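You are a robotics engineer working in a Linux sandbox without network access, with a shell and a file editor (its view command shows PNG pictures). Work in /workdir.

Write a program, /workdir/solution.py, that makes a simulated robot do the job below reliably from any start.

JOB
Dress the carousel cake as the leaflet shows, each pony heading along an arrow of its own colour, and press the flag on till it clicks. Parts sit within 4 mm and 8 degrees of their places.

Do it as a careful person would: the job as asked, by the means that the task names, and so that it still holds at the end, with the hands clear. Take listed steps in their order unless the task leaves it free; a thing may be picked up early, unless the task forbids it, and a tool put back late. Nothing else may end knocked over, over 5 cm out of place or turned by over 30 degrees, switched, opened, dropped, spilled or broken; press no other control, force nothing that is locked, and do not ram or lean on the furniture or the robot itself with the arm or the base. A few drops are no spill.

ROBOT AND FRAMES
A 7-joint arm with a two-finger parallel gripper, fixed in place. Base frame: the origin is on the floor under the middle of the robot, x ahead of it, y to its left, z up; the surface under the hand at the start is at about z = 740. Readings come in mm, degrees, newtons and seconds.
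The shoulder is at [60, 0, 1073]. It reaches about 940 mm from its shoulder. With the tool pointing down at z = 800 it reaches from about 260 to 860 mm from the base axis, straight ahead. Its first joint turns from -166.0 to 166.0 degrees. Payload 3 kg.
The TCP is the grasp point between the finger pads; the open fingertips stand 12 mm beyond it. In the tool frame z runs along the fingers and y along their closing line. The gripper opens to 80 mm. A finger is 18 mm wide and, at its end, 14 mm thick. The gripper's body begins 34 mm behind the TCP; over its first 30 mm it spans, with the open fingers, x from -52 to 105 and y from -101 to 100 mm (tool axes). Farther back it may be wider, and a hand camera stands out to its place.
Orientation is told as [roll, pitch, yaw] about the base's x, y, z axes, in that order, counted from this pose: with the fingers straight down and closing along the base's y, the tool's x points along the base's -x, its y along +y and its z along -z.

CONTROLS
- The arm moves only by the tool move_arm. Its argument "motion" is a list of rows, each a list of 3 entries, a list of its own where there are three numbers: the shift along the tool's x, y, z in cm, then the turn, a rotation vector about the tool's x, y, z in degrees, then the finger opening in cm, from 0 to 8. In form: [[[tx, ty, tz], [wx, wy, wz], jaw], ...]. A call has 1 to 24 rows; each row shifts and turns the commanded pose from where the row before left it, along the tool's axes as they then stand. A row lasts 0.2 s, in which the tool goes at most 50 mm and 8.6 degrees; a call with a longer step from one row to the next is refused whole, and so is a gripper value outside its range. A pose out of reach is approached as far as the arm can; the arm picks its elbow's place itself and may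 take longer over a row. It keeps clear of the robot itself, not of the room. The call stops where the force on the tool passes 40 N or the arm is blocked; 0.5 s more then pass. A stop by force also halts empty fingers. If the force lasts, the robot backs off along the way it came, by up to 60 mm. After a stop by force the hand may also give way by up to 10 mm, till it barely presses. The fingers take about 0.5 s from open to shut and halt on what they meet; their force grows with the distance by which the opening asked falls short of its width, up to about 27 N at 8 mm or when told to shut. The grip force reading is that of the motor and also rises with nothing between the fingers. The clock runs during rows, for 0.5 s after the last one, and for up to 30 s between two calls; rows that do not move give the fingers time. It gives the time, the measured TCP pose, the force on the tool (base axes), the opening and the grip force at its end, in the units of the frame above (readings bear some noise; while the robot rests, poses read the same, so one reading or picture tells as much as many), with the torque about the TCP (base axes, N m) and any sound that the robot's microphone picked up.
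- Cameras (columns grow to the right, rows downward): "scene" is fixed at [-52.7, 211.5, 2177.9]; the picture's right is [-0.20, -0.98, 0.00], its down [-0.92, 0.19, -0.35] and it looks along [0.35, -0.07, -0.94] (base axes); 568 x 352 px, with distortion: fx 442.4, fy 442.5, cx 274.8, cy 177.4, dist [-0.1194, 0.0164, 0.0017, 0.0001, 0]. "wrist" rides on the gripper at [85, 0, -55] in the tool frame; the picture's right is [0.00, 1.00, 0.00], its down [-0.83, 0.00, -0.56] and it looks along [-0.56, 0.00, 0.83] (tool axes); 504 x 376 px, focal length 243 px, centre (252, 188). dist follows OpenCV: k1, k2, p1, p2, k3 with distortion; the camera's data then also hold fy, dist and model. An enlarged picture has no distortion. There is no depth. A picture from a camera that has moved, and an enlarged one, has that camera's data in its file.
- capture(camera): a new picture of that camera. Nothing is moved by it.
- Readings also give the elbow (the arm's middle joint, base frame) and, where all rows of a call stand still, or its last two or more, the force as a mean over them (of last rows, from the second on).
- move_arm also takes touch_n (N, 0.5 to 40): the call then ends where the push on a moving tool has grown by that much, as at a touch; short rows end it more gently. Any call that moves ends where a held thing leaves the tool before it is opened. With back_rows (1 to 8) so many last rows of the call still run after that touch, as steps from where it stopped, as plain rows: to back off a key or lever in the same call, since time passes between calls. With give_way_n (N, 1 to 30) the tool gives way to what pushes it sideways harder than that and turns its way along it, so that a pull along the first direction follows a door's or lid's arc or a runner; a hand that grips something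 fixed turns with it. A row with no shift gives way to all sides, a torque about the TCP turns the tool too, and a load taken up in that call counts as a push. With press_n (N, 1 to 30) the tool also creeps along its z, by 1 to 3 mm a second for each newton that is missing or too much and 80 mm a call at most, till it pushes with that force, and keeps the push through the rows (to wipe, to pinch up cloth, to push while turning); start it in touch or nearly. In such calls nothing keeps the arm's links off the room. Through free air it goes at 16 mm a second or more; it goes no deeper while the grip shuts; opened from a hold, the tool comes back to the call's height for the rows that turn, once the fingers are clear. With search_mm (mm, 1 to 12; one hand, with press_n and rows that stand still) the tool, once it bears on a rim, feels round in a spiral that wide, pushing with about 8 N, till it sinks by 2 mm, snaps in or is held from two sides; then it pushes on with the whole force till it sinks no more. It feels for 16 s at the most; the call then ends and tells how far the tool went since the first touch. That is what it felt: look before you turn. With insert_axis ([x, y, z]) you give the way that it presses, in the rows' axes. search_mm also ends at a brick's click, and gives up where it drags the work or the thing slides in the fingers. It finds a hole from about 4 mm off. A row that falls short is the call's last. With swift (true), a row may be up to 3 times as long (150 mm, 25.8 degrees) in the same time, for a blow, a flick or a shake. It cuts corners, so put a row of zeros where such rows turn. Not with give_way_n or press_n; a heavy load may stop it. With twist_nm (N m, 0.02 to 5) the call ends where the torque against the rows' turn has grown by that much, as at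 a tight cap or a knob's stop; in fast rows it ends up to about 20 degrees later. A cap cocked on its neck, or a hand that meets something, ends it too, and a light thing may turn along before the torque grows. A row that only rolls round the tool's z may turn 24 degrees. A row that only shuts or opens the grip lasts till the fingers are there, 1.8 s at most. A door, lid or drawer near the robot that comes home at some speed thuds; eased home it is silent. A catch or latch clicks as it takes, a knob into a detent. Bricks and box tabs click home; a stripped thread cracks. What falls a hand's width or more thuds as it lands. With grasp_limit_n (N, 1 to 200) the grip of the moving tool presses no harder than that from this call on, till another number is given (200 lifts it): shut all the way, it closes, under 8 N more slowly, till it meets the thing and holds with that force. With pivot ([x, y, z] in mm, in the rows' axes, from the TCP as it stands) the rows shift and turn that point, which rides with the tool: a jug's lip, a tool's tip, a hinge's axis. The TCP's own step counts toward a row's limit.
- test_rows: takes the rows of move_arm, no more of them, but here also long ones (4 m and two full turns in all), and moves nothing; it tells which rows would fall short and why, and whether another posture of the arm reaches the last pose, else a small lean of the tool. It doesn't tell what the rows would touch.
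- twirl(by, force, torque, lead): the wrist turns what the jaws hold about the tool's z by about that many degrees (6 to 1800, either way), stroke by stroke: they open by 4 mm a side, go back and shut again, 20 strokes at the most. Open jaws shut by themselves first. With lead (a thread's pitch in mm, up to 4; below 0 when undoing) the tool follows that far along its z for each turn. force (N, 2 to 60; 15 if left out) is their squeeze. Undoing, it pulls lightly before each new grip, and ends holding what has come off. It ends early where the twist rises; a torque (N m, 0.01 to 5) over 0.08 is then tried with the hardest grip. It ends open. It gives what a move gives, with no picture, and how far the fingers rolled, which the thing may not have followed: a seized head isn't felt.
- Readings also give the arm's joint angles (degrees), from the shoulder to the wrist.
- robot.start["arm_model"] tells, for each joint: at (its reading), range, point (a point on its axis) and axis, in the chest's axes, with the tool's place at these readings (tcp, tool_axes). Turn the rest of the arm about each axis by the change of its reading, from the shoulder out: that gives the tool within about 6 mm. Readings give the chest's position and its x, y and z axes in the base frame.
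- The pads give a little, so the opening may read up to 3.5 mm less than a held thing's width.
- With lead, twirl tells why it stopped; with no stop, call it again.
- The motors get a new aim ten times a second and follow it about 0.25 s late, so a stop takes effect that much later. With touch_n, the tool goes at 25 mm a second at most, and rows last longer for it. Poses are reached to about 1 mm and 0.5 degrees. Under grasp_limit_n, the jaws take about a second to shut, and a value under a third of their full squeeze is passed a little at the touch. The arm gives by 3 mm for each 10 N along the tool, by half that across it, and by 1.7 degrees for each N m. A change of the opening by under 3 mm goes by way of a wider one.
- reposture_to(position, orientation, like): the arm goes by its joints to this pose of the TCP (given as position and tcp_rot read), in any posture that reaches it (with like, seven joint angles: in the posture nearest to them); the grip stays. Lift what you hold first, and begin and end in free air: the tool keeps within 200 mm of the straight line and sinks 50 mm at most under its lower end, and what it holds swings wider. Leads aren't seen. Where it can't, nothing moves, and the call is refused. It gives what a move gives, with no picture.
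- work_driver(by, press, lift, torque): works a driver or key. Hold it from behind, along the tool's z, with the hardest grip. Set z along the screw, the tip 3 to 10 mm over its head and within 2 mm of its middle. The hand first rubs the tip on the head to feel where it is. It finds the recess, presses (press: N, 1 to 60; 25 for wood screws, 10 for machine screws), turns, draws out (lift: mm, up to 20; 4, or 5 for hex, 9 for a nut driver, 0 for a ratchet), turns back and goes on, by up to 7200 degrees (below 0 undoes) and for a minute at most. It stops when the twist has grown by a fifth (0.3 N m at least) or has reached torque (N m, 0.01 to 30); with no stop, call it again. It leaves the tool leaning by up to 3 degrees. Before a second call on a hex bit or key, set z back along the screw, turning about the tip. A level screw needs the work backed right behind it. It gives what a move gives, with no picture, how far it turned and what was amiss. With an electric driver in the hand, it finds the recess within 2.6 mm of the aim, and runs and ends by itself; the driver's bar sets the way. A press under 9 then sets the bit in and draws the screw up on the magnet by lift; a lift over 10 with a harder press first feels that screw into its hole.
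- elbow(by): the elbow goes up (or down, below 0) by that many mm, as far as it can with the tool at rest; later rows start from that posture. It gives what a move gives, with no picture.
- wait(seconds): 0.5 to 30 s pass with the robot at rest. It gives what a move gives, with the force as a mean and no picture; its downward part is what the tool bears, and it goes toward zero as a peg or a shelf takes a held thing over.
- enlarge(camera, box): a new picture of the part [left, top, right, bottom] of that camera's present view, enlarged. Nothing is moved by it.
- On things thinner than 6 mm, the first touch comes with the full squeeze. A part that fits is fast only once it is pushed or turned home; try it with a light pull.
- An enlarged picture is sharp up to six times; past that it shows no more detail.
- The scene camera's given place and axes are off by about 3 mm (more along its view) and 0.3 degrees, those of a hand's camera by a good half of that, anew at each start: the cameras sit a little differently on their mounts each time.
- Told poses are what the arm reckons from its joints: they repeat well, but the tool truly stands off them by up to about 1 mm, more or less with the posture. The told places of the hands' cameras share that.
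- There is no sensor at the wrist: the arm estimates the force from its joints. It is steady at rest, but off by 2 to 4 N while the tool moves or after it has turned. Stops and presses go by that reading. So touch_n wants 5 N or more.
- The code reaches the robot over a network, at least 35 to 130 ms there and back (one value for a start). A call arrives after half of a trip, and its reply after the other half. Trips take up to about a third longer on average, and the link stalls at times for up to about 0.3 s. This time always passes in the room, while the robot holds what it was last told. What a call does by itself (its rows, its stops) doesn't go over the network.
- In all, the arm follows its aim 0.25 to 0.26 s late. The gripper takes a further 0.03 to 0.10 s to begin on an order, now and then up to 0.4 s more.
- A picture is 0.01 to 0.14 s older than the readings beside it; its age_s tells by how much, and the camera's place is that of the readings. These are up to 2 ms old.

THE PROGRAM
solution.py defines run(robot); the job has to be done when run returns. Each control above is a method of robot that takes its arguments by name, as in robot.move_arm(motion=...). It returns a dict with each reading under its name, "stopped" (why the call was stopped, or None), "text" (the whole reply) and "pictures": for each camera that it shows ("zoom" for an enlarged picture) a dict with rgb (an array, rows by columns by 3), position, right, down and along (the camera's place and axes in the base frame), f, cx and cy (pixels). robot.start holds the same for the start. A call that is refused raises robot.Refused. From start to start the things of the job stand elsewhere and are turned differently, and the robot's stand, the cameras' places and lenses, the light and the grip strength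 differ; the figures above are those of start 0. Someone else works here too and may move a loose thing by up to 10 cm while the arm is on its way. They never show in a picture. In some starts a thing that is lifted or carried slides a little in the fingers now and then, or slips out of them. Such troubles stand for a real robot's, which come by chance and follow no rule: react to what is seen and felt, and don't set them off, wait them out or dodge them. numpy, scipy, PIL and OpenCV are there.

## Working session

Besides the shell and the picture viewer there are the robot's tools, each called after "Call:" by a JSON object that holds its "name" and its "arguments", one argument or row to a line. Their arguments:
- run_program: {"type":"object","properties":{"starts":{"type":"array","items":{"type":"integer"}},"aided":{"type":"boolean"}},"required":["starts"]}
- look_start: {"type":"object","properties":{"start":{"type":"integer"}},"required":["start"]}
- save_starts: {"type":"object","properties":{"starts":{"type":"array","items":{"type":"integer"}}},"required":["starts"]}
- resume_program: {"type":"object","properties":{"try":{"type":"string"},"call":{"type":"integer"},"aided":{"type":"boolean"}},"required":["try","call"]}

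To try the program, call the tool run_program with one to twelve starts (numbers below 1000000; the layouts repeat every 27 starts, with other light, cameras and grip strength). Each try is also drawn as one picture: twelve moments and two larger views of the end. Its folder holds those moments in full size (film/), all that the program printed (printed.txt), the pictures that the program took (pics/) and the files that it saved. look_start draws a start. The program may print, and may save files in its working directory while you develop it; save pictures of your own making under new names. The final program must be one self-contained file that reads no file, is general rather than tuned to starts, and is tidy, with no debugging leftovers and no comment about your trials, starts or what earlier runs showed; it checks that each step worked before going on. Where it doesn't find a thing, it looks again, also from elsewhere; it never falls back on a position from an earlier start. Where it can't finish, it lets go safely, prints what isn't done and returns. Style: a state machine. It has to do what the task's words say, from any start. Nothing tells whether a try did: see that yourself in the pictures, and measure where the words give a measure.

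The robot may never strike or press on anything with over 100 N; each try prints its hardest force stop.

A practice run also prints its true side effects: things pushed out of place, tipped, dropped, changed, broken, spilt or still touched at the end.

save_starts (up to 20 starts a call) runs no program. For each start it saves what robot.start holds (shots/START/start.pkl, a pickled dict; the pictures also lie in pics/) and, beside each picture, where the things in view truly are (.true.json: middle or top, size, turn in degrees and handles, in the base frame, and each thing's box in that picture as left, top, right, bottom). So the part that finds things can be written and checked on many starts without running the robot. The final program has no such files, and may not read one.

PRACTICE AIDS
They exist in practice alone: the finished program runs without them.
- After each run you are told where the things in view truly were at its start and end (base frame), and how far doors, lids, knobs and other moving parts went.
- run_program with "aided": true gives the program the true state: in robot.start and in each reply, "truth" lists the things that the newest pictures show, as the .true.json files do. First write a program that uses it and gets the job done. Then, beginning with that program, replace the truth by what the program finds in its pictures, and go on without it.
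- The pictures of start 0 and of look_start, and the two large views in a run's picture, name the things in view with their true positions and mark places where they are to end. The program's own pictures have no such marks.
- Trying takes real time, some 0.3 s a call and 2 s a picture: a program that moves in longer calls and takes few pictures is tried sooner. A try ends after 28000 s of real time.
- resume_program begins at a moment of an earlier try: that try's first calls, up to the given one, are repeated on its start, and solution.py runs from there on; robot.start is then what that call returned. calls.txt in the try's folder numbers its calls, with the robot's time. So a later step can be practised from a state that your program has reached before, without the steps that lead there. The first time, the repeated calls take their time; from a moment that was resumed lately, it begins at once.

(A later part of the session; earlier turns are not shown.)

Call:
{"name": "run_program", "arguments": {
  "starts": [1,3,4,6,10,14,15,18,19,20,21,25],
  "aided": true
}}

```text
start 1: the program ran to its end; ended at 424 s after 406 calls; force stops 0; side effects: none; picture: runs/013_start1/film.png
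truly, at the start (base frame, mm): iced cake middle [515.0, 175.0, 791.0], turned -90.0 degrees; pink pony biscuit middle [430.0, 560.0, 782.0], turned -90.0 degrees; blue pony biscuit middle [510.0, 473.0, 782.0], turned -90.0 degrees; yellow pony biscuit middle [590.0, 560.0, 782.0], turned 90.0 degrees; pink pony biscuit middle [590.0, 473.0, 782.0], turned 90.0 degrees; blue pony biscuit middle [510.0, 560.0, 782.0], turned -90.0 degrees; yellow pony biscuit middle [430.0, 473.0, 782.0], turned -90.0 degrees; candy stick middle [430.0, 400.0, 819.0], turned -90.0 degrees; candy stick middle [510.0, 400.0, 819.0], turned -90.0 degrees; candy stick middle [590.0, 400.0, 819.0], turned -90.0 degrees; candy stick middle [430.0, 345.0, 819.0], turned -90.0 degrees; candy stick middle [510.0, 345.0, 819.0], turned -90.0 degrees; candy stick middle [590.0, 345.0, 819.0], turned -90.0 degrees; centre pole middle [602.0, -7.0, 863.0], turned -90.0 degrees; striped canopy middle [545.0, -155.0, 788.0], turned -90.0 degrees; wooden bead middle [678.0, 174.0, 750.0], turned 154.0 degrees
truly, at the end (base frame, mm): iced cake middle [515.0, 175.0, 791.0], turned -90.0 degrees; centre pole middle [515.0, 175.0, 915.0], turned -60.0 degrees; striped canopy middle [515.0, 175.0, 958.0], turned -90.0 degrees; wooden bead middle [515.0, 175.0, 1004.0], turned 142.0 degrees; pennant flag middle [375.0, -84.0, 786.0], turned -118.0 degrees; cake parts board middle [512.0, 175.0, 758.0], turned -90.0 degrees
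hut
   truth [590.0, 345.0, 820.0] yaw -90.0 tilt 0 [752.0, 887.0] off(tool axes) [-0.1  0.6 -0.5] 
  [346] pic stick12:lifted
   truth [589.0, 345.0, 981.0] yaw -90.0 tilt 0 [914.0, 1049.0] off(tool axes) [0.2 0.1 0.4] 
  [349] pic stick12:hover
   truth [576.0, 140.0, 1023.0] yaw -90.0 tilt 0 [955.0, 1090.0] off(tool axes) [ 0.4  0.2 -0. ] 
   miss [-0.7  0.3 40. ]
  [351] pic stick12:above
   truth [575.0, 140.0, 911.0] yaw -90.0 tilt 0 [844.0, 979.0] off(tool axes) [-0.3  0.   0.5] 
   miss [-0.3 -0.  28.6]
   miss [ 0.2 -0.3  1.1]
  [356] pic stick12:placed
   truth [576.0, 140.0, 871.0] yaw -90.0 tilt 0 [804.0, 939.0] off(tool axes) [-0.2  0.3  0.5] 
== canopy striped cost 0.6 [ 545. -155.  752.] -> [515. 175. 922.] grip [ 0.  0. 72.] 0
  [363] pic canopy:pre
   truth [545.0, -155.0, 788.0] yaw -90.0 tilt 0 [752.0, 824.0] off(tool axes) [0. 0. 0.] 
   miss [-0.6  0.6 -0.7]
  [367] pic canopy:shut
   truth [545.0, -155.0, 788.0] yaw -90.0 tilt 0 [752.0, 824.0] off(tool axes) [-0.1  0.2  0. ] 
  [370] pic canopy:lifted
   truth [545.0, -155.0, 1004.0] yaw -90.0 tilt 0 [968.0, 1040.0] off(tool axes) [-0.3  0.1 -0.1] 
  [374] pic canopy:hover
   truth [515.0, 175.0, 1069.0] yaw -90.0 tilt 0 [1032.0, 1105.0] off(tool axes) [-0.6 -0.3 -0.7] 
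   miss [ 0.3 -0.3 74.9]
  [376] pic canopy:above
   truth [515.0, 175.0, 1033.0] yaw -90.0 tilt 0 [997.0, 1069.0] off(tool axes) [-0.4 -0.1 -0.1] 
   miss [-0.2  0.4 62.5]
   miss [ 0.7  0.1 -0.1]
  [381] pic canopy:placed
   truth [515.0, 175.0, 958.0] yaw -90.0 tilt 0 [922.0, 994.0] off(tool axes) [0. 0. 0.] 
== bead wooden cost 2.5 [ 402. -235.  752.] -> [515. 175. 994.] grip [ 0.  0. 15.] 0
  [387] pic bead:pre
   truth [403.0, -235.0, 762.0] yaw 68.0 tilt 0 [752.0, 772.0] off(tool axes) [-0.7 -0.7 -0. ] 
   miss [-0.2  0.   0.1]
  [391] pic bead:shut
   truth [402.0, -235.0, 763.0] yaw 68.0 tilt 0 [753.0, 773.0] off(tool axes) [ 0.  -0.2 -1. ] 
  [394] pic bead:lifted
   truth [402.0, -235.0, 884.0] yaw 68.0 tilt 0 [874.0, 894.0] off(tool axes) [-0.1 -0.4 -0.9] 
  [397] pic bead:hover
   truth [515.0, 175.0, 1085.0] yaw 142.0 tilt 0 [1075.0, 1095.0] off(tool axes) [-0.4 -0.4 -0.8] 
   miss [ 0.4  0.9 45.7]
  [399] pic bead:above
   truth [515.0, 177.0, 1050.0] yaw 142.0 tilt 0 [1040.0, 1060.0] off(tool axes) [-1.2 -0.1 -0.3] 
   miss [-0.2 -0.5 35.1]
   miss [ 0.  -0.4  0.5]
  [404] pic bead:placed
   truth [515.0, 175.0, 1004.0] yaw 142.0 tilt 0 [994.0, 1014.0] off(tool axes) [0. 0. 0.] 
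NO flag
  [406] pic end

start 3: the program ran to its end; ended at 393 s after 379 calls; force stops 0; side effects: none; picture: runs/013_start3/film.png
truly, at the start (base frame, mm): iced cake middle [415.0, 175.0, 791.0], turned -90.0 degrees; pink pony biscuit middle [330.0, 560.0, 782.0], turned -90.0 degrees; blue pony biscuit middle [410.0, 473.0, 782.0], turned -90.0 degrees; yellow pony biscuit middle [490.0, 560.0, 782.0], turned 90.0 degrees; pink pony biscuit middle [490.0, 473.0, 782.0], turned 90.0 degrees; blue pony biscuit middle [410.0, 560.0, 782.0], turned -90.0 degrees; yellow pony biscuit middle [330.0, 473.0, 782.0], turned -90.0 degrees; candy stick middle [330.0, 400.0, 819.0], turned -90.0 degrees; candy stick middle [410.0, 400.0, 819.0], turned -90.0 degrees; candy stick middle [490.0, 400.0, 819.0], turned -90.0 degrees; candy stick middle [330.0, 345.0, 819.0], turned -90.0 degrees; candy stick middle [410.0, 345.0, 819.0], turned -90.0 degrees; candy stick middle [490.0, 345.0, 819.0], turned -90.0 degrees; centre pole middle [502.0, -7.0, 863.0], turned -90.0 degrees; striped canopy middle [406.0, -176.0, 788.0], turned -168.0 degrees; wooden bead middle [541.0, -36.0, 762.0], turned 9.0 degrees
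truly, at the end (base frame, mm): iced cake middle [415.0, 175.0, 791.0], turned -90.0 degrees; blue pony biscuit middle [345.0, 175.0, 846.0], turned -90.0 degrees; yellow pony biscuit middle [380.0, 115.0, 846.0], turned -30.0 degrees; pink pony biscuit middle [450.0, 114.0, 846.0], turned 30.0 degrees; candy stick middle [355.0, 210.0, 871.0], turned -60.0 degrees; candy stick middle [354.0, 140.0, 871.0], turned -60.0 degrees; candy stick middle [415.0, 105.0, 871.0], turned -120.0 degrees; centre pole middle [415.0, 175.0, 915.0], turned -60.0 degrees; striped canopy middle [416.0, 175.0, 958.0], turned -120.0 degrees; wooden bead middle [415.0, 175.0, 1004.0], turned -39.0 degrees; pennant flag middle [303.0, 17.0, 786.0], turned -99.0 degrees; cake parts board middle [412.0, 175.0, 758.0], turned -90.0 degrees
k12:shut
   truth [490.0, 345.0, 819.0] yaw -90.0 tilt 0 [752.0, 887.0] off(tool axes) [-0.1  0.   0.5] 
  [318] pic stick12:lifted
   truth [490.0, 345.0, 980.0] yaw -90.0 tilt 0 [912.0, 1047.0] off(tool axes) [ 0.3 -0.2 -0.6] 
  [321] pic stick12:hover
   truth [475.0, 140.0, 1021.0] yaw -120.0 tilt 0 [954.0, 1089.0] off(tool axes) [-0.1 -0.4  0.1] 
   miss [-0.   0.2 40.6]
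  [323] pic stick12:above
   truth [475.0, 140.0, 912.0] yaw -120.0 tilt 0 [844.0, 980.0] off(tool axes) [ 0.2 -0.4  0.1] 
   miss [ 0.4 -0.6 29.1]
   miss [-0.1  0.4  0.2]
  [328] pic stick12:placed
   truth [475.0, 141.0, 871.0] yaw -120.0 tilt 0 [804.0, 939.0] off(tool axes) [ 1.2 -0.   0.5] 
== canopy striped cost 3.1 [ 406. -176.  752.] -> [415. 175. 922.] grip [ 0.  0. 72.] 0
  [334] pic canopy:pre
   truth [406.0, -176.0, 788.0] yaw -168.0 tilt 0 [752.0, 824.0] off(tool axes) [0. 0. 0.] 
   miss [0.2 0.6 0.2]
  [338] pic canopy:shut
   truth [406.0, -176.0, 788.0] yaw -168.0 tilt 0 [752.0, 824.0] off(tool axes) [-0.1 -0.2  0. ] 
  [341] pic canopy:lifted
   truth [405.0, -175.0, 1003.0] yaw -168.0 tilt 0 [967.0, 1039.0] off(tool axes) [-0.   0.4  0.2] 
  [345] pic canopy:hover
   truth [415.0, 174.0, 1068.0] yaw -120.0 tilt 0 [1032.0, 1104.0] off(tool axes) [-0.1  0.4  0.2] 
   miss [-1.   0.5 74.1]
  [347] pic canopy:above
   truth [414.0, 175.0, 1032.0] yaw -120.0 tilt 0 [996.0, 1068.0] off(tool axes) [ 0.5 -0.   0.1] 
   miss [ 0.4  0.  62.2]
   miss [ 0.8 -0.3  1.2]
  [352] pic canopy:placed
   truth [416.0, 175.0, 958.0] yaw -120.0 tilt 0 [922.0, 994.0] off(tool axes) [-0. -1.  0.] 
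== bead wooden cost 6.7 [541. -36. 752.] -> [415. 175. 994.] grip [ 0.  0. 17.] 15
  [359] pic bead:pre
   truth [541.0, -36.0, 762.0] yaw 9.0 tilt 0 [752.0, 772.0] off(tool axes) [0. 0. 0.] 
   miss [0.3 0.  0.5]
  [363] pic bead:shut
   truth [541.0, -36.0, 763.0] yaw 0.0 tilt 0 [753.0, 773.0] off(tool axes) [-0.2  0.  -1. ] 
  [366] pic bead:lifted
   truth [541.0, -36.0, 882.0] yaw 0.0 tilt 0 [872.0, 892.0] off(tool axes) [-0.1 -0.3 -0.3] 
  [370] pic bead:hover
   truth [415.0, 175.0, 1085.0] yaw -39.0 tilt 1 [1075.0, 1095.0] off(tool axes) [-0.8 -0.  -0.8] 
   miss [-0.2  0.  45.8]
  [372] pic bead:above
   truth [415.0, 175.0, 1051.0] yaw -39.0 tilt 1 [1041.0, 1061.0] off(tool axes) [-0.4  0.1 -1.1] 
   miss [ 1.  -0.4 34.8]
   miss [-1.1  0.   1.3]
  [377] pic bead:placed
   truth [415.0, 175.0, 1004.0] yaw -39.0 tilt 0 [994.0, 1014.0] off(tool axes) [0. 0. 0.] 
NO flag
  [379] pic end

start 4: the program ran to its end; ended at 408 s after 380 calls; force stops 0; side effects: none; picture: runs/013_start4/film.png
truly, at the start (base frame, mm): iced cake middle [417.0, -382.0, 791.0], turned -135.0 degrees; pink pony biscuit middle [629.0, -49.0, 782.0], turned -135.0 degrees; blue pony biscuit middle [624.0, -167.0, 782.0], turned -135.0 degrees; yellow pony biscuit middle [743.0, -162.0, 782.0], turned 45.0 degrees; pink pony biscuit middle [681.0, -224.0, 782.0], turned 45.0 degrees; blue pony biscuit middle [686.0, -106.0, 782.0], turned -135.0 degrees; yellow pony biscuit middle [568.0, -111.0, 782.0], turned -135.0 degrees; candy stick middle [516.0, -162.0, 819.0], turned -135.0 degrees; candy stick middle [573.0, -219.0, 819.0], turned -135.0 degrees; candy stick middle [629.0, -276.0, 819.0], turned -135.0 degrees; candy stick middle [477.0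, -201.0, 819.0], turned -135.0 degrees; candy stick middle [534.0, -258.0, 819.0], turned -135.0 degrees; candy stick middle [591.0, -314.0, 819.0], turned -135.0 degrees; centre pole middle [350.0, -572.0, 863.0], turned -135.0 degrees; striped canopy middle [123.0, -658.0, 788.0], turned 170.0 degrees; wooden bead middle [581.0, -464.0, 750.0], turned -21.0 degrees
truly, at the end (base frame, mm): iced cake middle [417.0, -382.0, 791.0], turned -135.0 degrees; blue pony biscuit middle [367.0, -333.0, 846.0], turned -135.0 degrees; yellow pony biscuit middle [349.0, -400.0, 846.0], turned -75.0 degrees; centre pole middle [417.0, -382.0, 915.0], turned -135.0 degrees; striped canopy middle [417.0, -382.0, 958.0], turned -142.0 degrees; wooden bead middle [417.0, -381.0, 1004.0], turned -68.0 degrees; cake parts board middle [415.0, -380.0, 758.0], turned -135.0 degrees
0.1 -0.6 -0.5] 
  [319] pic stick12:lifted
   truth [590.0, -315.0, 979.0] yaw -135.0 tilt 0 [912.0, 1047.0] off(tool axes) [-0.6 -0.8  0.7] 
  [322] pic stick12:hover
   truth [435.0, -450.0, 1022.0] yaw -165.0 tilt 0 [954.0, 1089.0] off(tool axes) [-0.7 -0.5 -0. ] 
   miss [ 0.2 -0.  39.4]
  [324] pic stick12:above
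   truth [435.0, -450.0, 911.0] yaw -165.0 tilt 0 [843.0, 978.0] off(tool axes) [-0.3 -0.1 -0.1] 
   miss [-0.4  0.3 28.6]
   miss [0.1 0.3 1.8]
  [329] pic stick12:placed
   truth [435.0, -449.0, 871.0] yaw -165.0 tilt 0 [804.0, 939.0] off(tool axes) [ 0.6 -0.3  0.5] 
== canopy striped cost 0.6 [ 123. -658.  752.] -> [ 417. -382.  922.] grip [ 0.  0. 72.] 0
  [335] pic canopy:pre
   truth [123.0, -658.0, 788.0] yaw 170.0 tilt 0 [752.0, 824.0] off(tool axes) [0. 0. 0.] 
   miss [ 0.7  0.2 -0.3]
  [339] pic canopy:shut
   truth [123.0, -658.0, 788.0] yaw 170.0 tilt 0 [752.0, 824.0] off(tool axes) [ 0.1 -0.3  0. ] 
  [342] pic canopy:lifted
   truth [123.0, -658.0, 1003.0] yaw 169.0 tilt 0 [967.0, 1039.0] off(tool axes) [1.2 0.  0. ] 
  [346] pic canopy:hover
   truth [416.0, -381.0, 1063.0] yaw -142.0 tilt 1 [1024.0, 1102.0] off(tool axes) [ 1.6 -0.4  5.7] OFF!
   miss [ 0.8 -0.2 73.9]
  [348] pic canopy:above
   truth [417.0, -380.0, 1026.0] yaw -142.0 tilt 1 [988.0, 1065.0] off(tool axes) [ 2.2 -0.1  5.9] OFF!
  [349] pic canopy:slid
   miss [ 0.3 -0.3 63.2]
   miss [ 0.1 -0.   0. ]
  [354] pic canopy:placed
   truth [417.0, -382.0, 958.0] yaw -142.0 tilt 0 [922.0, 994.0] off(tool axes) [0. 0. 0.] 
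== bead wooden cost 8.9 [ 581. -464.  740.] -> [ 417. -382.  994.] grip [ 0.  0. 17.] 30
  [360] pic bead:pre
   truth [581.0, -464.0, 750.0] yaw -21.0 tilt 0 [740.0, 760.0] off(tool axes) [0. 0. 0.] 
   miss [ 1.2 -1.4  5. ]
  [364] pic bead:shut
   truth [580.0, -465.0, 750.0] yaw -15.0 tilt 1 [740.0, 760.0] off(tool axes) [1.  0.5 0.6] 
  [367] pic bead:lifted
   truth [579.0, -465.0, 866.0] yaw -14.0 tilt 0 [856.0, 876.0] off(tool axes) [ 0.4 -0.2  3.4] OFF!
  [370] pic bead:hover
   truth [416.0, -381.0, 1079.0] yaw -68.0 tilt 0 [1069.0, 1089.0] off(tool axes) [-0.8  0.1  4.2] OFF!
   miss [ 0.5 -0.2 46. ]
  [372] pic bead:above
   truth [416.0, -382.0, 1046.0] yaw -68.0 tilt 0 [1036.0, 1057.0] off(tool axes) [-1.  -0.9  4. ] OFF!
  [373] pic bead:slid
   miss [-0.1  0.7 33.9]
   miss [-0.4  0.7  0.9]
  [378] pic bead:placed
   truth [417.0, -381.0, 1004.0] yaw -68.0 tilt 0 [994.0, 1014.0] off(tool axes) [0.6 0.7 0.4] 
NO flag
  [380] pic end

start 6: the program ran to its end; ended at 450 s after 431 calls; force stops 0; side effects: none; picture: runs/013_start6/film.png
truly, at the start (base frame, mm): iced cake middle [465.0, 225.0, 791.0], turned -90.0 degrees; pink pony biscuit middle [380.0, 610.0, 782.0], turned -90.0 degrees; blue pony biscuit middle [460.0, 523.0, 782.0], turned -90.0 degrees; yellow pony biscuit middle [540.0, 610.0, 782.0], turned 90.0 degrees; pink pony biscuit middle [540.0, 523.0, 782.0], turned 90.0 degrees; blue pony biscuit middle [460.0, 610.0, 782.0], turned -90.0 degrees; yellow pony biscuit middle [380.0, 523.0, 782.0], turned -90.0 degrees; candy stick middle [380.0, 450.0, 819.0], turned -90.0 degrees; candy stick middle [460.0, 450.0, 819.0], turned -90.0 degrees; candy stick middle [540.0, 450.0, 819.0], turned -90.0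 degrees; candy stick middle [380.0, 395.0, 819.0], turned -90.0 degrees; candy stick middle [460.0, 395.0, 819.0], turned -90.0 degrees; candy stick middle [540.0, 395.0, 819.0], turned -90.0 degrees; centre pole middle [552.0, 43.0, 863.0], turned -90.0 degrees; striped canopy middle [475.0, -151.0, 788.0], turned -5.0 degrees; wooden bead middle [367.0, 84.0, 762.0], turned 177.0 degrees
truly, at the end (base frame, mm): iced cake middle [465.0, 225.0, 791.0], turned -90.0 degrees; pink pony biscuit middle [430.0, 286.0, 846.0], turned -150.0 degrees; blue pony biscuit middle [395.0, 225.0, 846.0], turned -90.0 degrees; yellow pony biscuit middle [501.0, 286.0, 846.0], turned 150.0 degrees; candy stick middle [465.0, 295.0, 871.0], turned -90.0 degrees; candy stick middle [405.0, 260.0, 871.0], turned -90.0 degrees; centre pole middle [465.0, 225.0, 915.0], turned -59.0 degrees; striped canopy middle [465.0, 225.0, 958.0], turned 90.0 degrees; wooden bead middle [465.0, 225.0, 1004.0], turned -97.0 degrees; pennant flag middle [460.0, 7.0, 786.0], turned -140.0 degrees; cake parts board middle [462.0, 225.0, 758.0], turned -90.0 degrees
th [540.0, 395.0, 820.0] yaw -90.0 tilt 0 [752.0, 887.0] off(tool axes) [-0.1  0.  -0.5] 
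  [371] pic stick12:lifted
   truth [540.0, 395.0, 980.0] yaw -90.0 tilt 0 [913.0, 1048.0] off(tool axes) [-0.2  0.6  0.2] 
  [374] pic stick12:hover
   truth [526.0, 189.0, 1022.0] yaw -120.0 tilt 0 [954.0, 1089.0] off(tool axes) [-0.8  0.1 -0.2] 
   miss [-0.  -0.2 39.8]
  [376] pic stick12:above
   truth [526.0, 190.0, 911.0] yaw -120.0 tilt 0 [844.0, 979.0] off(tool axes) [-0.3  0.8  0.3] 
   miss [ 0.4  0.5 29.2]
   miss [-0.6 -0.   0.1]
  [381] pic stick12:placed
   truth [525.0, 190.0, 871.0] yaw -120.0 tilt 0 [804.0, 939.0] off(tool axes) [ 0.3 -0.5  0.5] 
== canopy striped cost 0.9 [ 475. -151.  752.] -> [465. 225. 922.] grip [ 0.  0. 72.] 0
  [387] pic canopy:pre
   truth [475.0, -151.0, 788.0] yaw -5.0 tilt 0 [752.0, 824.0] off(tool axes) [0. 0. 0.] 
   miss [-0.6  0.7 -0.9]
  [391] pic canopy:shut
   truth [475.0, -151.0, 788.0] yaw -5.0 tilt 0 [752.0, 824.0] off(tool axes) [-0.1  0.1  0. ] 
  [394] pic canopy:lifted
   truth [475.0, -152.0, 1004.0] yaw -5.0 tilt 0 [967.0, 1041.0] off(tool axes) [-0.2 -0.  -0.5] 
  [398] pic canopy:hover
   truth [466.0, 226.0, 1069.0] yaw 90.0 tilt 0 [1033.0, 1105.0] off(tool axes) [-0.6  0.3  0. ] 
   miss [-0.2 -0.1 74.7]
  [400] pic canopy:above
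   truth [465.0, 225.0, 1033.0] yaw 90.0 tilt 0 [996.0, 1069.0] off(tool axes) [-0.4 -0.1 -0.3] 
   miss [-0.1 -0.2 62.8]
   miss [0.3 0.4 0.2]
  [405] pic canopy:placed
   truth [465.0, 225.0, 958.0] yaw 90.0 tilt 0 [922.0, 994.0] off(tool axes) [0. 0. 0.] 
== bead wooden cost 6.5 [377. -10. 752.] -> [465. 225. 994.] grip [ 0.  0. 17.] 15
  [411] pic bead:pre
   truth [377.0, -8.0, 762.0] yaw -156.0 tilt 0 [752.0, 772.0] off(tool axes) [-0.  2. -0.] 
   miss [0.2 0.1 0. ]
  [415] pic bead:shut
   truth [377.0, -10.0, 764.0] yaw -156.0 tilt 1 [754.0, 774.0] off(tool axes) [ 0.5 -0.1 -1.9] 
  [418] pic bead:lifted
   truth [377.0, -10.0, 884.0] yaw -156.0 tilt 1 [874.0, 895.0] off(tool axes) [ 0.5 -0.1 -1. ] 
  [421] pic bead:hover
   truth [465.0, 225.0, 1086.0] yaw -97.0 tilt 1 [1076.0, 1096.0] off(tool axes) [ 0.8 -0.  -2. ] 
   miss [-0.1 -0.6 46.8]
  [423] pic bead:above
   truth [465.0, 224.0, 1053.0] yaw -97.0 tilt 1 [1042.0, 1063.0] off(tool axes) [ 0.8 -0.2 -2.1] 
  [424] pic bead:slid
   miss [ 0.3  0.2 34.8]
   miss [0.2 0.2 0.6]
  [429] pic bead:placed
   truth [465.0, 225.0, 1004.0] yaw -97.0 tilt 0 [994.0, 1014.0] off(tool axes) [0. 0. 0.] 
NO flag
  [431] pic end

start 10: the program ran to its end; ended at 501 s after 434 calls; force stops 0; side effects: none; picture: runs/013_start10/film.png
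truly, at the start (base frame, mm): iced cake middle [347.0, 452.0, 791.0], turned -45.0 degrees; pink pony biscuit middle [14.0, 665.0, 782.0], turned -45.0 degrees; blue pony biscuit middle [132.0, 660.0, 782.0], turned -45.0 degrees; yellow pony biscuit middle [127.0, 778.0, 782.0], turned 135.0 degrees; pink pony biscuit middle [189.0, 716.0, 782.0], turned 135.0 degrees; blue pony biscuit middle [71.0, 721.0, 782.0], turned -45.0 degrees; yellow pony biscuit middle [76.0, 603.0, 782.0], turned -45.0 degrees; candy stick middle [127.0, 552.0, 819.0], turned -45.0 degrees; candy stick middle [184.0, 608.0, 819.0], turned -45.0 degrees; candy stick middle [241.0, 665.0, 819.0], turned -45.0 degrees; candy stick middle [166.0, 513.0, 819.0], turned -45.0 degrees; candy stick middle [223.0, 569.0, 819.0], turned -45.0 degrees; candy stick middle [279.0, 626.0, 819.0], turned -45.0 degrees; centre pole middle [537.0, 385.0, 863.0], turned -45.0 degrees; striped canopy middle [590.0, 167.0, 788.0], turned 54.0 degrees; wooden bead middle [425.0, 619.0, 750.0], turned -102.0 degrees
truly, at the end (base frame, mm): iced cake middle [347.0, 452.0, 791.0], turned -45.0 degrees; striped canopy middle [347.0, 451.0, 958.0], turned 105.0 degrees; wooden bead middle [347.0, 452.0, 1004.0], turned -111.0 degrees; pennant flag middle [358.0, 441.0, 1049.0], turned -46.0 degrees; cake parts board middle [344.0, 450.0, 758.0], turned -45.0 degrees
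[589.0, 167.0, 1003.0] yaw 54.0 tilt 0 [967.0, 1040.0] off(tool axes) [0.6 0.5 0.1] 
  [370] pic canopy:hover
   truth [347.0, 452.0, 1068.0] yaw 105.0 tilt 0 [1032.0, 1104.0] off(tool axes) [ 0.3 -0.1 -0.2] 
   miss [ 0.1  0.8 74.3]
  [372] pic canopy:above
   truth [347.0, 452.0, 1032.0] yaw 105.0 tilt 0 [996.0, 1069.0] off(tool axes) [-0.2  0.6  0.3] 
   miss [-0.8 -0.5 62.9]
   miss [ 0.  -0.5  0.1]
  [377] pic canopy:placed
   truth [347.0, 451.0, 958.0] yaw 105.0 tilt 0 [922.0, 994.0] off(tool axes) [-0.3  1.  -0. ] 
== bead wooden cost 10.4 [425. 619. 740.] -> [347. 452. 994.] grip [ 0.  0. 17.] 15
  [383] pic bead:pre
   truth [425.0, 619.0, 750.0] yaw -102.0 tilt 0 [740.0, 760.0] off(tool axes) [0. 0. 0.] 
   miss [ 0.  -0.3 -1.2]
  [387] pic bead:shut
   truth [425.0, 618.0, 750.0] yaw -93.0 tilt 1 [740.0, 760.0] off(tool axes) [-0.9  0.4  0.2] 
  [390] pic bead:lifted
   truth [425.0, 618.0, 871.0] yaw -93.0 tilt 1 [861.0, 881.0] off(tool axes) [-1.3  0.1  0.1] 
  [393] pic bead:hover
   truth [347.0, 451.0, 1085.0] yaw -111.0 tilt 1 [1075.0, 1095.0] off(tool axes) [-0.3  0.4 -0.5] 
   miss [-0.1  0.5 46. ]
  [395] pic bead:above
   truth [347.0, 452.0, 1050.0] yaw -111.0 tilt 1 [1040.0, 1060.0] off(tool axes) [-0.3  0.4  0.1] 
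   miss [ 0.3  0.5 36.2]
   miss [-0.3 -0.2  0. ]
  [400] pic bead:placed
   truth [347.0, 452.0, 1004.0] yaw -111.0 tilt 0 [994.0, 1014.0] off(tool axes) [0. 0. 0.] 
== flag pennant cost 7.7 [319. 271. 752.] -> [ 347.  452. 1014.] grip [ 0.  0. 40.] 15
  [408] pic flag:pre
   not in view
MOVED!
  [410] pic flag:moved
{'name': 'pennant flag', 'centre': [310.0, 282.0, 786.0], 'size': [46.0, 16.0, 68.0], 'yaw': 133.0, 'tilt': 0, 'foot_top_z': [752.0, 820.0]}
== flag pennant cost 7.5 [320. 271. 752.] -> [ 347.  452. 1014.] grip [ 0.  0. 40.] 15
  [414] pic flag:pre
   truth [310.0, 282.0, 786.0] yaw 133.0 tilt 0 [752.0, 820.0] off(tool axes) [0. 0. 0.] 
   miss [-0.2 -0.2  0. ]
  [418] pic flag:shut
   truth [309.0, 282.0, 786.0] yaw 132.0 tilt 0 [752.0, 820.0] off(tool axes) [ 0.7 -0.3  0.2] 
  [421] pic flag:lifted
   truth [310.0, 282.0, 907.0] yaw 132.0 tilt 0 [873.0, 941.0] off(tool axes) [ 1.3  0.1 -0.7] 
  [425] pic flag:hover
   not in view
   miss [ 0.2 -0.1 25.4]
  [427] pic flag:above
   not in view
   miss [-0.2 -0.2 15. ]
  [429] move flag:insert t497.3 [347.5, 452.8, 1054.6] [-0.1, 14.8, 135.2] F[-2.4, -0.1, 5.7] op3.2 ['heard: snap']
   miss [0.1 1.3 0.5]
  [432] pic flag:placed
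   not in view
  [434] pic end

start 14: the program ran to its end; ended at 427 s after 381 calls; force stops 0; side effects: none; picture: runs/013_start14/film.png
truly, at the start (base frame, mm): iced cake middle [565.0, 75.0, 791.0], turned -90.0 degrees; pink pony biscuit middle [480.0, 460.0, 782.0], turned -90.0 degrees; blue pony biscuit middle [560.0, 373.0, 782.0], turned -90.0 degrees; yellow pony biscuit middle [640.0, 460.0, 782.0], turned 90.0 degrees; pink pony biscuit middle [640.0, 373.0, 782.0], turned 90.0 degrees; blue pony biscuit middle [560.0, 460.0, 782.0], turned -90.0 degrees; yellow pony biscuit middle [480.0, 373.0, 782.0], turned -90.0 degrees; candy stick middle [480.0, 300.0, 819.0], turned -90.0 degrees; candy stick middle [560.0, 300.0, 819.0], turned -90.0 degrees; candy stick middle [640.0, 300.0, 819.0], turned -90.0 degrees; candy stick middle [480.0, 245.0, 819.0], turned -90.0 degrees; candy stick middle [560.0, 245.0, 819.0], turned -90.0 degrees; candy stick middle [640.0, 245.0, 819.0], turned -90.0 degrees; centre pole middle [652.0, -107.0, 863.0], turned -90.0 degrees; striped canopy middle [528.0, -329.0, 788.0], turned -120.0 degrees; wooden bead middle [573.0, -81.0, 762.0], turned -109.0 degrees
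truly, at the end (base frame, mm): iced cake middle [565.0, 75.0, 791.0], turned -90.0 degrees; pink pony biscuit middle [530.0, 136.0, 846.0], turned -150.0 degrees; blue pony biscuit middle [495.0, 75.0, 846.0], turned -90.0 degrees; pink pony biscuit middle [600.0, 14.0, 846.0], turned 30.0 degrees; blue pony biscuit middle [634.0, 74.0, 846.0], turned 90.0 degrees; yellow pony biscuit middle [530.0, 15.0, 846.0], turned -30.0 degrees; candy stick middle [504.0, 110.0, 871.0], turned -90.0 degrees; candy stick middle [505.0, 40.0, 871.0], turned -120.0 degrees; candy stick middle [565.0, 5.0, 871.0], turned -120.0 degrees; candy stick middle [626.0, 40.0, 871.0], turned -90.0 degrees; centre pole middle [565.0, 75.0, 915.0], turned -90.0 degrees; striped canopy middle [565.0, 75.0, 958.0], turned -60.0 degrees; wooden bead middle [565.0, 75.0, 1004.0], turned -68.0 degrees; pennant flag middle [559.0, -158.0, 757.0], turned 134.0 degrees; cake parts board middle [562.0, 75.0, 758.0], turned -90.0 degrees
ruth [639.0, 245.0, 820.0] yaw -90.0 tilt 0 [752.0, 887.0] off(tool axes) [ 0.7 -0.2 -0.5] 
  [318] pic stick12:lifted
   truth [640.0, 244.0, 981.0] yaw -90.0 tilt 0 [913.0, 1048.0] off(tool axes) [-0.4  0.2 -0.1] 
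  [321] pic stick12:hover
   truth [625.0, 41.0, 1022.0] yaw -90.0 tilt 0 [955.0, 1090.0] off(tool axes) [ 0.4 -0.1  0.3] 
   miss [ 0.3 -0.6 40.4]
  [323] pic stick12:above
   truth [626.0, 39.0, 912.0] yaw -90.0 tilt 0 [844.0, 979.0] off(tool axes) [-0.3 -0.1 -0.1] 
   miss [-0.2  0.3 28.9]
   miss [ 0.3 -0.2  0.9]
  [328] pic stick12:placed
   truth [626.0, 40.0, 871.0] yaw -90.0 tilt 0 [804.0, 939.0] off(tool axes) [-0.2  0.3  0.5] 
== canopy striped cost 0.7 [ 528. -329.  752.] -> [565.  75. 922.] grip [ 0.  0. 72.] 0
  [334] pic canopy:pre
   truth [528.0, -329.0, 788.0] yaw -120.0 tilt 0 [752.0, 824.0] off(tool axes) [0. 0. 0.] 
   miss [-0.1  0.3 -0.8]
  [338] pic canopy:shut
   truth [527.0, -329.0, 788.0] yaw -120.0 tilt 0 [752.0, 824.0] off(tool axes) [-0.1 -0.7  0. ] 
  [341] pic canopy:lifted
   truth [527.0, -329.0, 1004.0] yaw -120.0 tilt 0 [968.0, 1040.0] off(tool axes) [-0.3  0.3  0.2] 
  [345] pic canopy:hover
   truth [565.0, 75.0, 1068.0] yaw -60.0 tilt 0 [1032.0, 1105.0] off(tool axes) [ 0.5 -0.1  0.4] 
   miss [-0.5  0.4 74.9]
  [347] pic canopy:above
   truth [564.0, 75.0, 1033.0] yaw -60.0 tilt 0 [996.0, 1069.0] off(tool axes) [ 0.2 -0.5 -0.1] 
   miss [-0.   0.1 62.3]
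   miss [ 0.5 -0.1  1.1]
  [352] pic canopy:placed
   truth [565.0, 75.0, 958.0] yaw -60.0 tilt 0 [922.0, 994.0] off(tool axes) [0. 0. 0.] 
== bead wooden cost 9.2 [573. -81. 752.] -> [565.  75. 994.] grip [ 0.  0. 17.] 15
  [360] pic bead:pre
   truth [573.0, -81.0, 762.0] yaw -109.0 tilt 0 [752.0, 772.0] off(tool axes) [0. 0. 0.] 
   miss [-0.4  0.1  0.1]
  [364] pic bead:shut
   truth [573.0, -80.0, 764.0] yaw -102.0 tilt 2 [753.0, 774.0] off(tool axes) [-1.3  0.1 -1.7] OFF!
  [367] pic bead:lifted
   truth [573.0, -80.0, 883.0] yaw -102.0 tilt 2 [872.0, 893.0] off(tool axes) [-1.   0.  -1.2] OFF!
  [372] pic bead:hover
   truth [565.0, 76.0, 1085.0] yaw -68.0 tilt 2 [1074.0, 1095.0] off(tool axes) [-1.5  0.3 -1.4] OFF!
   miss [ 0.3 -0.1 46.8]
  [374] pic bead:above
   truth [565.0, 76.0, 1052.0] yaw -68.0 tilt 2 [1041.0, 1063.0] off(tool axes) [-1.3  0.3 -0.9] OFF!
   miss [-0.8  0.1 34.9]
   miss [ 0.2 -0.3 -0.6]
  [379] pic bead:placed
   truth [565.0, 75.0, 1004.0] yaw -68.0 tilt 0 [994.0, 1014.0] off(tool axes) [0. 0. 0.] 
NO flag
  [381] pic end

start 15: the program ran to its end; ended at 475 s after 411 calls; force stops 0; side effects: none; picture: runs/013_start15/film.png
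truly, at the start (base frame, mm): iced cake middle [276.0, 453.0, 791.0], turned -45.0 degrees; pink pony biscuit middle [-57.0, 665.0, 782.0], turned -45.0 degrees; blue pony biscuit middle [62.0, 660.0, 782.0], turned -45.0 degrees; yellow pony biscuit middle [57.0, 778.0, 782.0], turned 135.0 degrees; pink pony biscuit middle [118.0, 716.0, 782.0], turned 135.0 degrees; blue pony biscuit middle [0.0, 721.0, 782.0], turned -45.0 degrees; yellow pony biscuit middle [5.0, 603.0, 782.0], turned -45.0 degrees; candy stick middle [57.0, 552.0, 819.0], turned -45.0 degrees; candy stick middle [113.0, 608.0, 819.0], turned -45.0 degrees; candy stick middle [170.0, 665.0, 819.0], turned -45.0 degrees; candy stick middle [96.0, 513.0, 819.0], turned -45.0 degrees; candy stick middle [152.0, 569.0, 819.0], turned -45.0 degrees; candy stick middle [209.0, 626.0, 819.0], turned -45.0 degrees; centre pole middle [466.0, 385.0, 863.0], turned -45.0 degrees; striped canopy middle [561.0, 199.0, 788.0], turned 138.0 degrees; wooden bead middle [388.0, 356.0, 762.0], turned 170.0 degrees
truly, at the end (base frame, mm): iced cake middle [276.0, 453.0, 791.0], turned -45.0 degrees; centre pole middle [276.0, 453.0, 915.0], turned -45.0 degrees; striped canopy middle [277.0, 453.0, 958.0], turned -160.0 degrees; wooden bead middle [276.0, 453.0, 1004.0], turned -171.0 degrees; pennant flag middle [369.0, 209.0, 786.0], turned -70.0 degrees; cake parts board middle [274.0, 450.0, 758.0], turned -45.0 degrees
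 stick12:shut
   truth [209.0, 626.0, 820.0] yaw -45.0 tilt 0 [752.0, 887.0] off(tool axes) [ 0.   0.1 -0.5] 
  [349] pic stick12:lifted
   truth [209.0, 626.0, 981.0] yaw -45.0 tilt 0 [913.0, 1048.0] off(tool axes) [ 0.4  0.7 -0.5] 
  [352] pic stick12:hover
   truth [343.0, 471.0, 1023.0] yaw -45.0 tilt 0 [955.0, 1090.0] off(tool axes) [ 0.4  0.2 -0.8] 
   miss [ 0.8  0.3 40.6]
  [354] pic stick12:above
   truth [344.0, 471.0, 912.0] yaw -45.0 tilt 0 [845.0, 980.0] off(tool axes) [ 0.2 -0.5  0.1] 
   miss [-0.2  0.1 28.3]
   miss [-0.2  0.2  0.8]
  [359] pic stick12:placed
   truth [343.0, 471.0, 871.0] yaw -45.0 tilt 0 [804.0, 939.0] off(tool axes) [ 0.6 -0.3  0.5] 
== canopy striped cost 0.7 [561. 199. 752.] -> [276. 453. 922.] grip [ 0.  0. 72.] 0
  [365] pic canopy:pre
   truth [561.0, 199.0, 788.0] yaw 138.0 tilt 0 [752.0, 824.0] off(tool axes) [0. 0. 0.] 
   miss [ 0.3 -0.6  0.7]
  [369] pic canopy:shut
   truth [561.0, 199.0, 788.0] yaw 138.0 tilt 0 [752.0, 824.0] off(tool axes) [ 0.1 -0.   0. ] 
  [372] pic canopy:lifted
   truth [560.0, 200.0, 1003.0] yaw 138.0 tilt 0 [967.0, 1039.0] off(tool axes) [-0. -1. -0.] 
  [375] pic canopy:hover
   truth [276.0, 453.0, 1066.0] yaw -160.0 tilt 0 [1030.0, 1103.0] off(tool axes) [-0.1 -0.1  2. ] 
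   miss [-1.1 -0.3 73.4]
  [377] pic canopy:above
   truth [275.0, 453.0, 1030.0] yaw -160.0 tilt 0 [994.0, 1066.0] off(tool axes) [ 0.1 -0.2  1.4] 
   miss [ 0.5  0.4 63. ]
   miss [0.8 0.4 1.9]
  [382] pic canopy:placed
   truth [277.0, 453.0, 958.0] yaw -160.0 tilt 0 [922.0, 994.0] off(tool axes) [ 1.   0.3 -0. ] 
== bead wooden cost 11.7 [388. 356. 752.] -> [276. 453. 994.] grip [ 0.  0. 17.] 15
  [390] pic bead:pre
   truth [388.0, 356.0, 762.0] yaw 170.0 tilt 0 [752.0, 772.0] off(tool axes) [0. 0. 0.] 
   miss [0.3 0.4 0.2]
  [394] pic bead:shut
   truth [388.0, 357.0, 764.0] yaw 164.0 tilt 1 [753.0, 774.0] off(tool axes) [-1.1 -0.3 -1.8] 
  [397] pic bead:lifted
   truth [387.0, 357.0, 884.0] yaw 164.0 tilt 1 [874.0, 894.0] off(tool axes) [-1.  -0.  -2.2] 
  [402] pic bead:hover
   truth [276.0, 454.0, 1085.0] yaw -171.0 tilt 1 [1075.0, 1095.0] off(tool axes) [-0.8 -0.9 -1.6] 
   miss [ 0.5  0.1 46.7]
  [404] pic bead:above
   truth [276.0, 454.0, 1052.0] yaw -171.0 tilt 1 [1042.0, 1063.0] off(tool axes) [-1.  -0.7 -1.1] 
   miss [-0.8 -0.2 34.1]
   miss [0.2 0.3 1. ]
  [409] pic bead:placed
   truth [276.0, 453.0, 1004.0] yaw -171.0 tilt 0 [994.0, 1014.0] off(tool axes) [0. 0. 0.] 
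NO flag
  [411] pic end

start 18: the program ran to its end; ended at 512 s after 437 calls; force stops 0; side effects: none; picture: runs/013_start18/film.png
truly, at the start (base frame, mm): iced cake middle [276.0, 523.0, 791.0], turned -45.0 degrees; pink pony biscuit middle [-57.0, 735.0, 782.0], turned -45.0 degrees; blue pony biscuit middle [62.0, 730.0, 782.0], turned -45.0 degrees; yellow pony biscuit middle [57.0, 849.0, 782.0], turned 135.0 degrees; pink pony biscuit middle [118.0, 787.0, 782.0], turned 135.0 degrees; blue pony biscuit middle [0.0, 792.0, 782.0], turned -45.0 degrees; yellow pony biscuit middle [5.0, 674.0, 782.0], turned -45.0 degrees; candy stick middle [57.0, 622.0, 819.0], turned -45.0 degrees; candy stick middle [113.0, 679.0, 819.0], turned -45.0 degrees; candy stick middle [170.0, 735.0, 819.0], turned -45.0 degrees; candy stick middle [96.0, 583.0, 819.0], turned -45.0 degrees; candy stick middle [152.0, 640.0, 819.0], turned -45.0 degrees; candy stick middle [209.0, 696.0, 819.0], turned -45.0 degrees; centre pole middle [466.0, 456.0, 863.0], turned -45.0 degrees; striped canopy middle [530.0, 311.0, 788.0], turned -45.0 degrees; wooden bead middle [346.0, 298.0, 762.0], turned 33.0 degrees
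truly, at the end (base frame, mm): iced cake middle [276.0, 523.0, 791.0], turned -45.0 degrees; pink pony biscuit middle [208.0, 542.0, 846.0], turned -105.0 degrees; blue pony biscuit middle [325.0, 572.0, 846.0], turned 135.0 degrees; pink pony biscuit middle [343.0, 505.0, 846.0], turned 75.0 degrees; blue pony biscuit middle [226.0, 473.0, 846.0], turned -45.0 degrees; yellow pony biscuit middle [294.0, 455.0, 846.0], turned 15.0 degrees; candy stick middle [208.0, 506.0, 871.0], turned -105.0 degrees; candy stick middle [257.0, 455.0, 871.0], turned -45.0 degrees; candy stick middle [326.0, 474.0, 871.0], turned -45.0 degrees; candy stick middle [343.0, 542.0, 871.0], turned -75.0 degrees; centre pole middle [276.0, 523.0, 915.0], turned -15.0 degrees; striped canopy middle [277.0, 523.0, 958.0], turned 15.0 degrees; wooden bead middle [276.0, 523.0, 1004.0], turned 9.0 degrees; pennant flag middle [392.0, 264.0, 786.0], turned 128.0 degrees; cake parts board middle [274.0, 521.0, 758.0], turned -45.0 degrees
ruth [209.0, 697.0, 820.0] yaw -45.0 tilt 0 [752.0, 887.0] off(tool axes) [-0.3  0.2 -0.5] 
  [378] pic stick12:lifted
   truth [210.0, 696.0, 980.0] yaw -45.0 tilt 0 [913.0, 1048.0] off(tool axes) [-0.  -0.2  0.4] 
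  [381] pic stick12:hover
   truth [345.0, 541.0, 1023.0] yaw -75.0 tilt 0 [955.0, 1090.0] off(tool axes) [-0.1  0.4 -0.4] 
   miss [-0.1  0.2 39.3]
  [383] pic stick12:above
   truth [343.0, 541.0, 911.0] yaw -75.0 tilt 0 [844.0, 979.0] off(tool axes) [ 0.3 -0.3 -0.2] 
   miss [ 0.2  0.3 29.2]
   miss [0.3 0.4 0.3]
  [388] pic stick12:placed
   truth [343.0, 542.0, 871.0] yaw -75.0 tilt 0 [804.0, 939.0] off(tool axes) [0.8 0.7 0.5] 
== canopy striped cost 0.6 [530. 311. 752.] -> [276. 523. 922.] grip [ 0.  0. 72.] 0
  [393] pic canopy:pre
   truth [530.0, 311.0, 788.0] yaw -45.0 tilt 0 [752.0, 824.0] off(tool axes) [0. 0. 0.] 
   miss [ 0.3 -0.1 -0.2]
  [397] pic canopy:shut
   truth [530.0, 311.0, 788.0] yaw -45.0 tilt 0 [752.0, 824.0] off(tool axes) [-0.1 -0.2  0. ] 
  [400] pic canopy:lifted
   truth [529.0, 311.0, 1004.0] yaw -45.0 tilt 0 [968.0, 1040.0] off(tool axes) [-0.1  0.1  0. ] 
  [403] pic canopy:hover
   truth [275.0, 524.0, 1069.0] yaw 15.0 tilt 0 [1032.0, 1106.0] off(tool axes) [-0.4  1.  -0.3] 
   miss [ 0.2 -0.1 73.6]
  [405] pic canopy:above
   truth [277.0, 524.0, 1032.0] yaw 15.0 tilt 0 [995.0, 1068.0] off(tool axes) [-1.   0.9 -0.4] 
   miss [ 0.7  0.  63.6]
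   miss [ 0.6  0.3 -0.1]
  [410] pic canopy:placed
   truth [277.0, 523.0, 958.0] yaw 15.0 tilt 0 [922.0, 994.0] off(tool axes) [-1.  -0.3 -0. ] 
== bead wooden cost 2.4 [346. 298. 752.] -> [276. 523. 994.] grip [ 0.  0. 15.] 0
  [417] pic bead:pre
   truth [346.0, 298.0, 762.0] yaw 33.0 tilt 0 [752.0, 772.0] off(tool axes) [0. 0. 0.] 
   miss [ 0.3 -0.2  6.7]
  [421] pic bead:shut
   truth [349.0, 300.0, 762.0] yaw 27.0 tilt 0 [752.0, 772.0] off(tool axes) [ 3.1 -0.6  0. ] OFF!
  [424] pic bead:lifted
   truth [349.0, 299.0, 880.0] yaw 27.0 tilt 0 [870.0, 891.0] off(tool axes) [ 3.2 -0.4  0.5] OFF!
  [427] pic bead:hover
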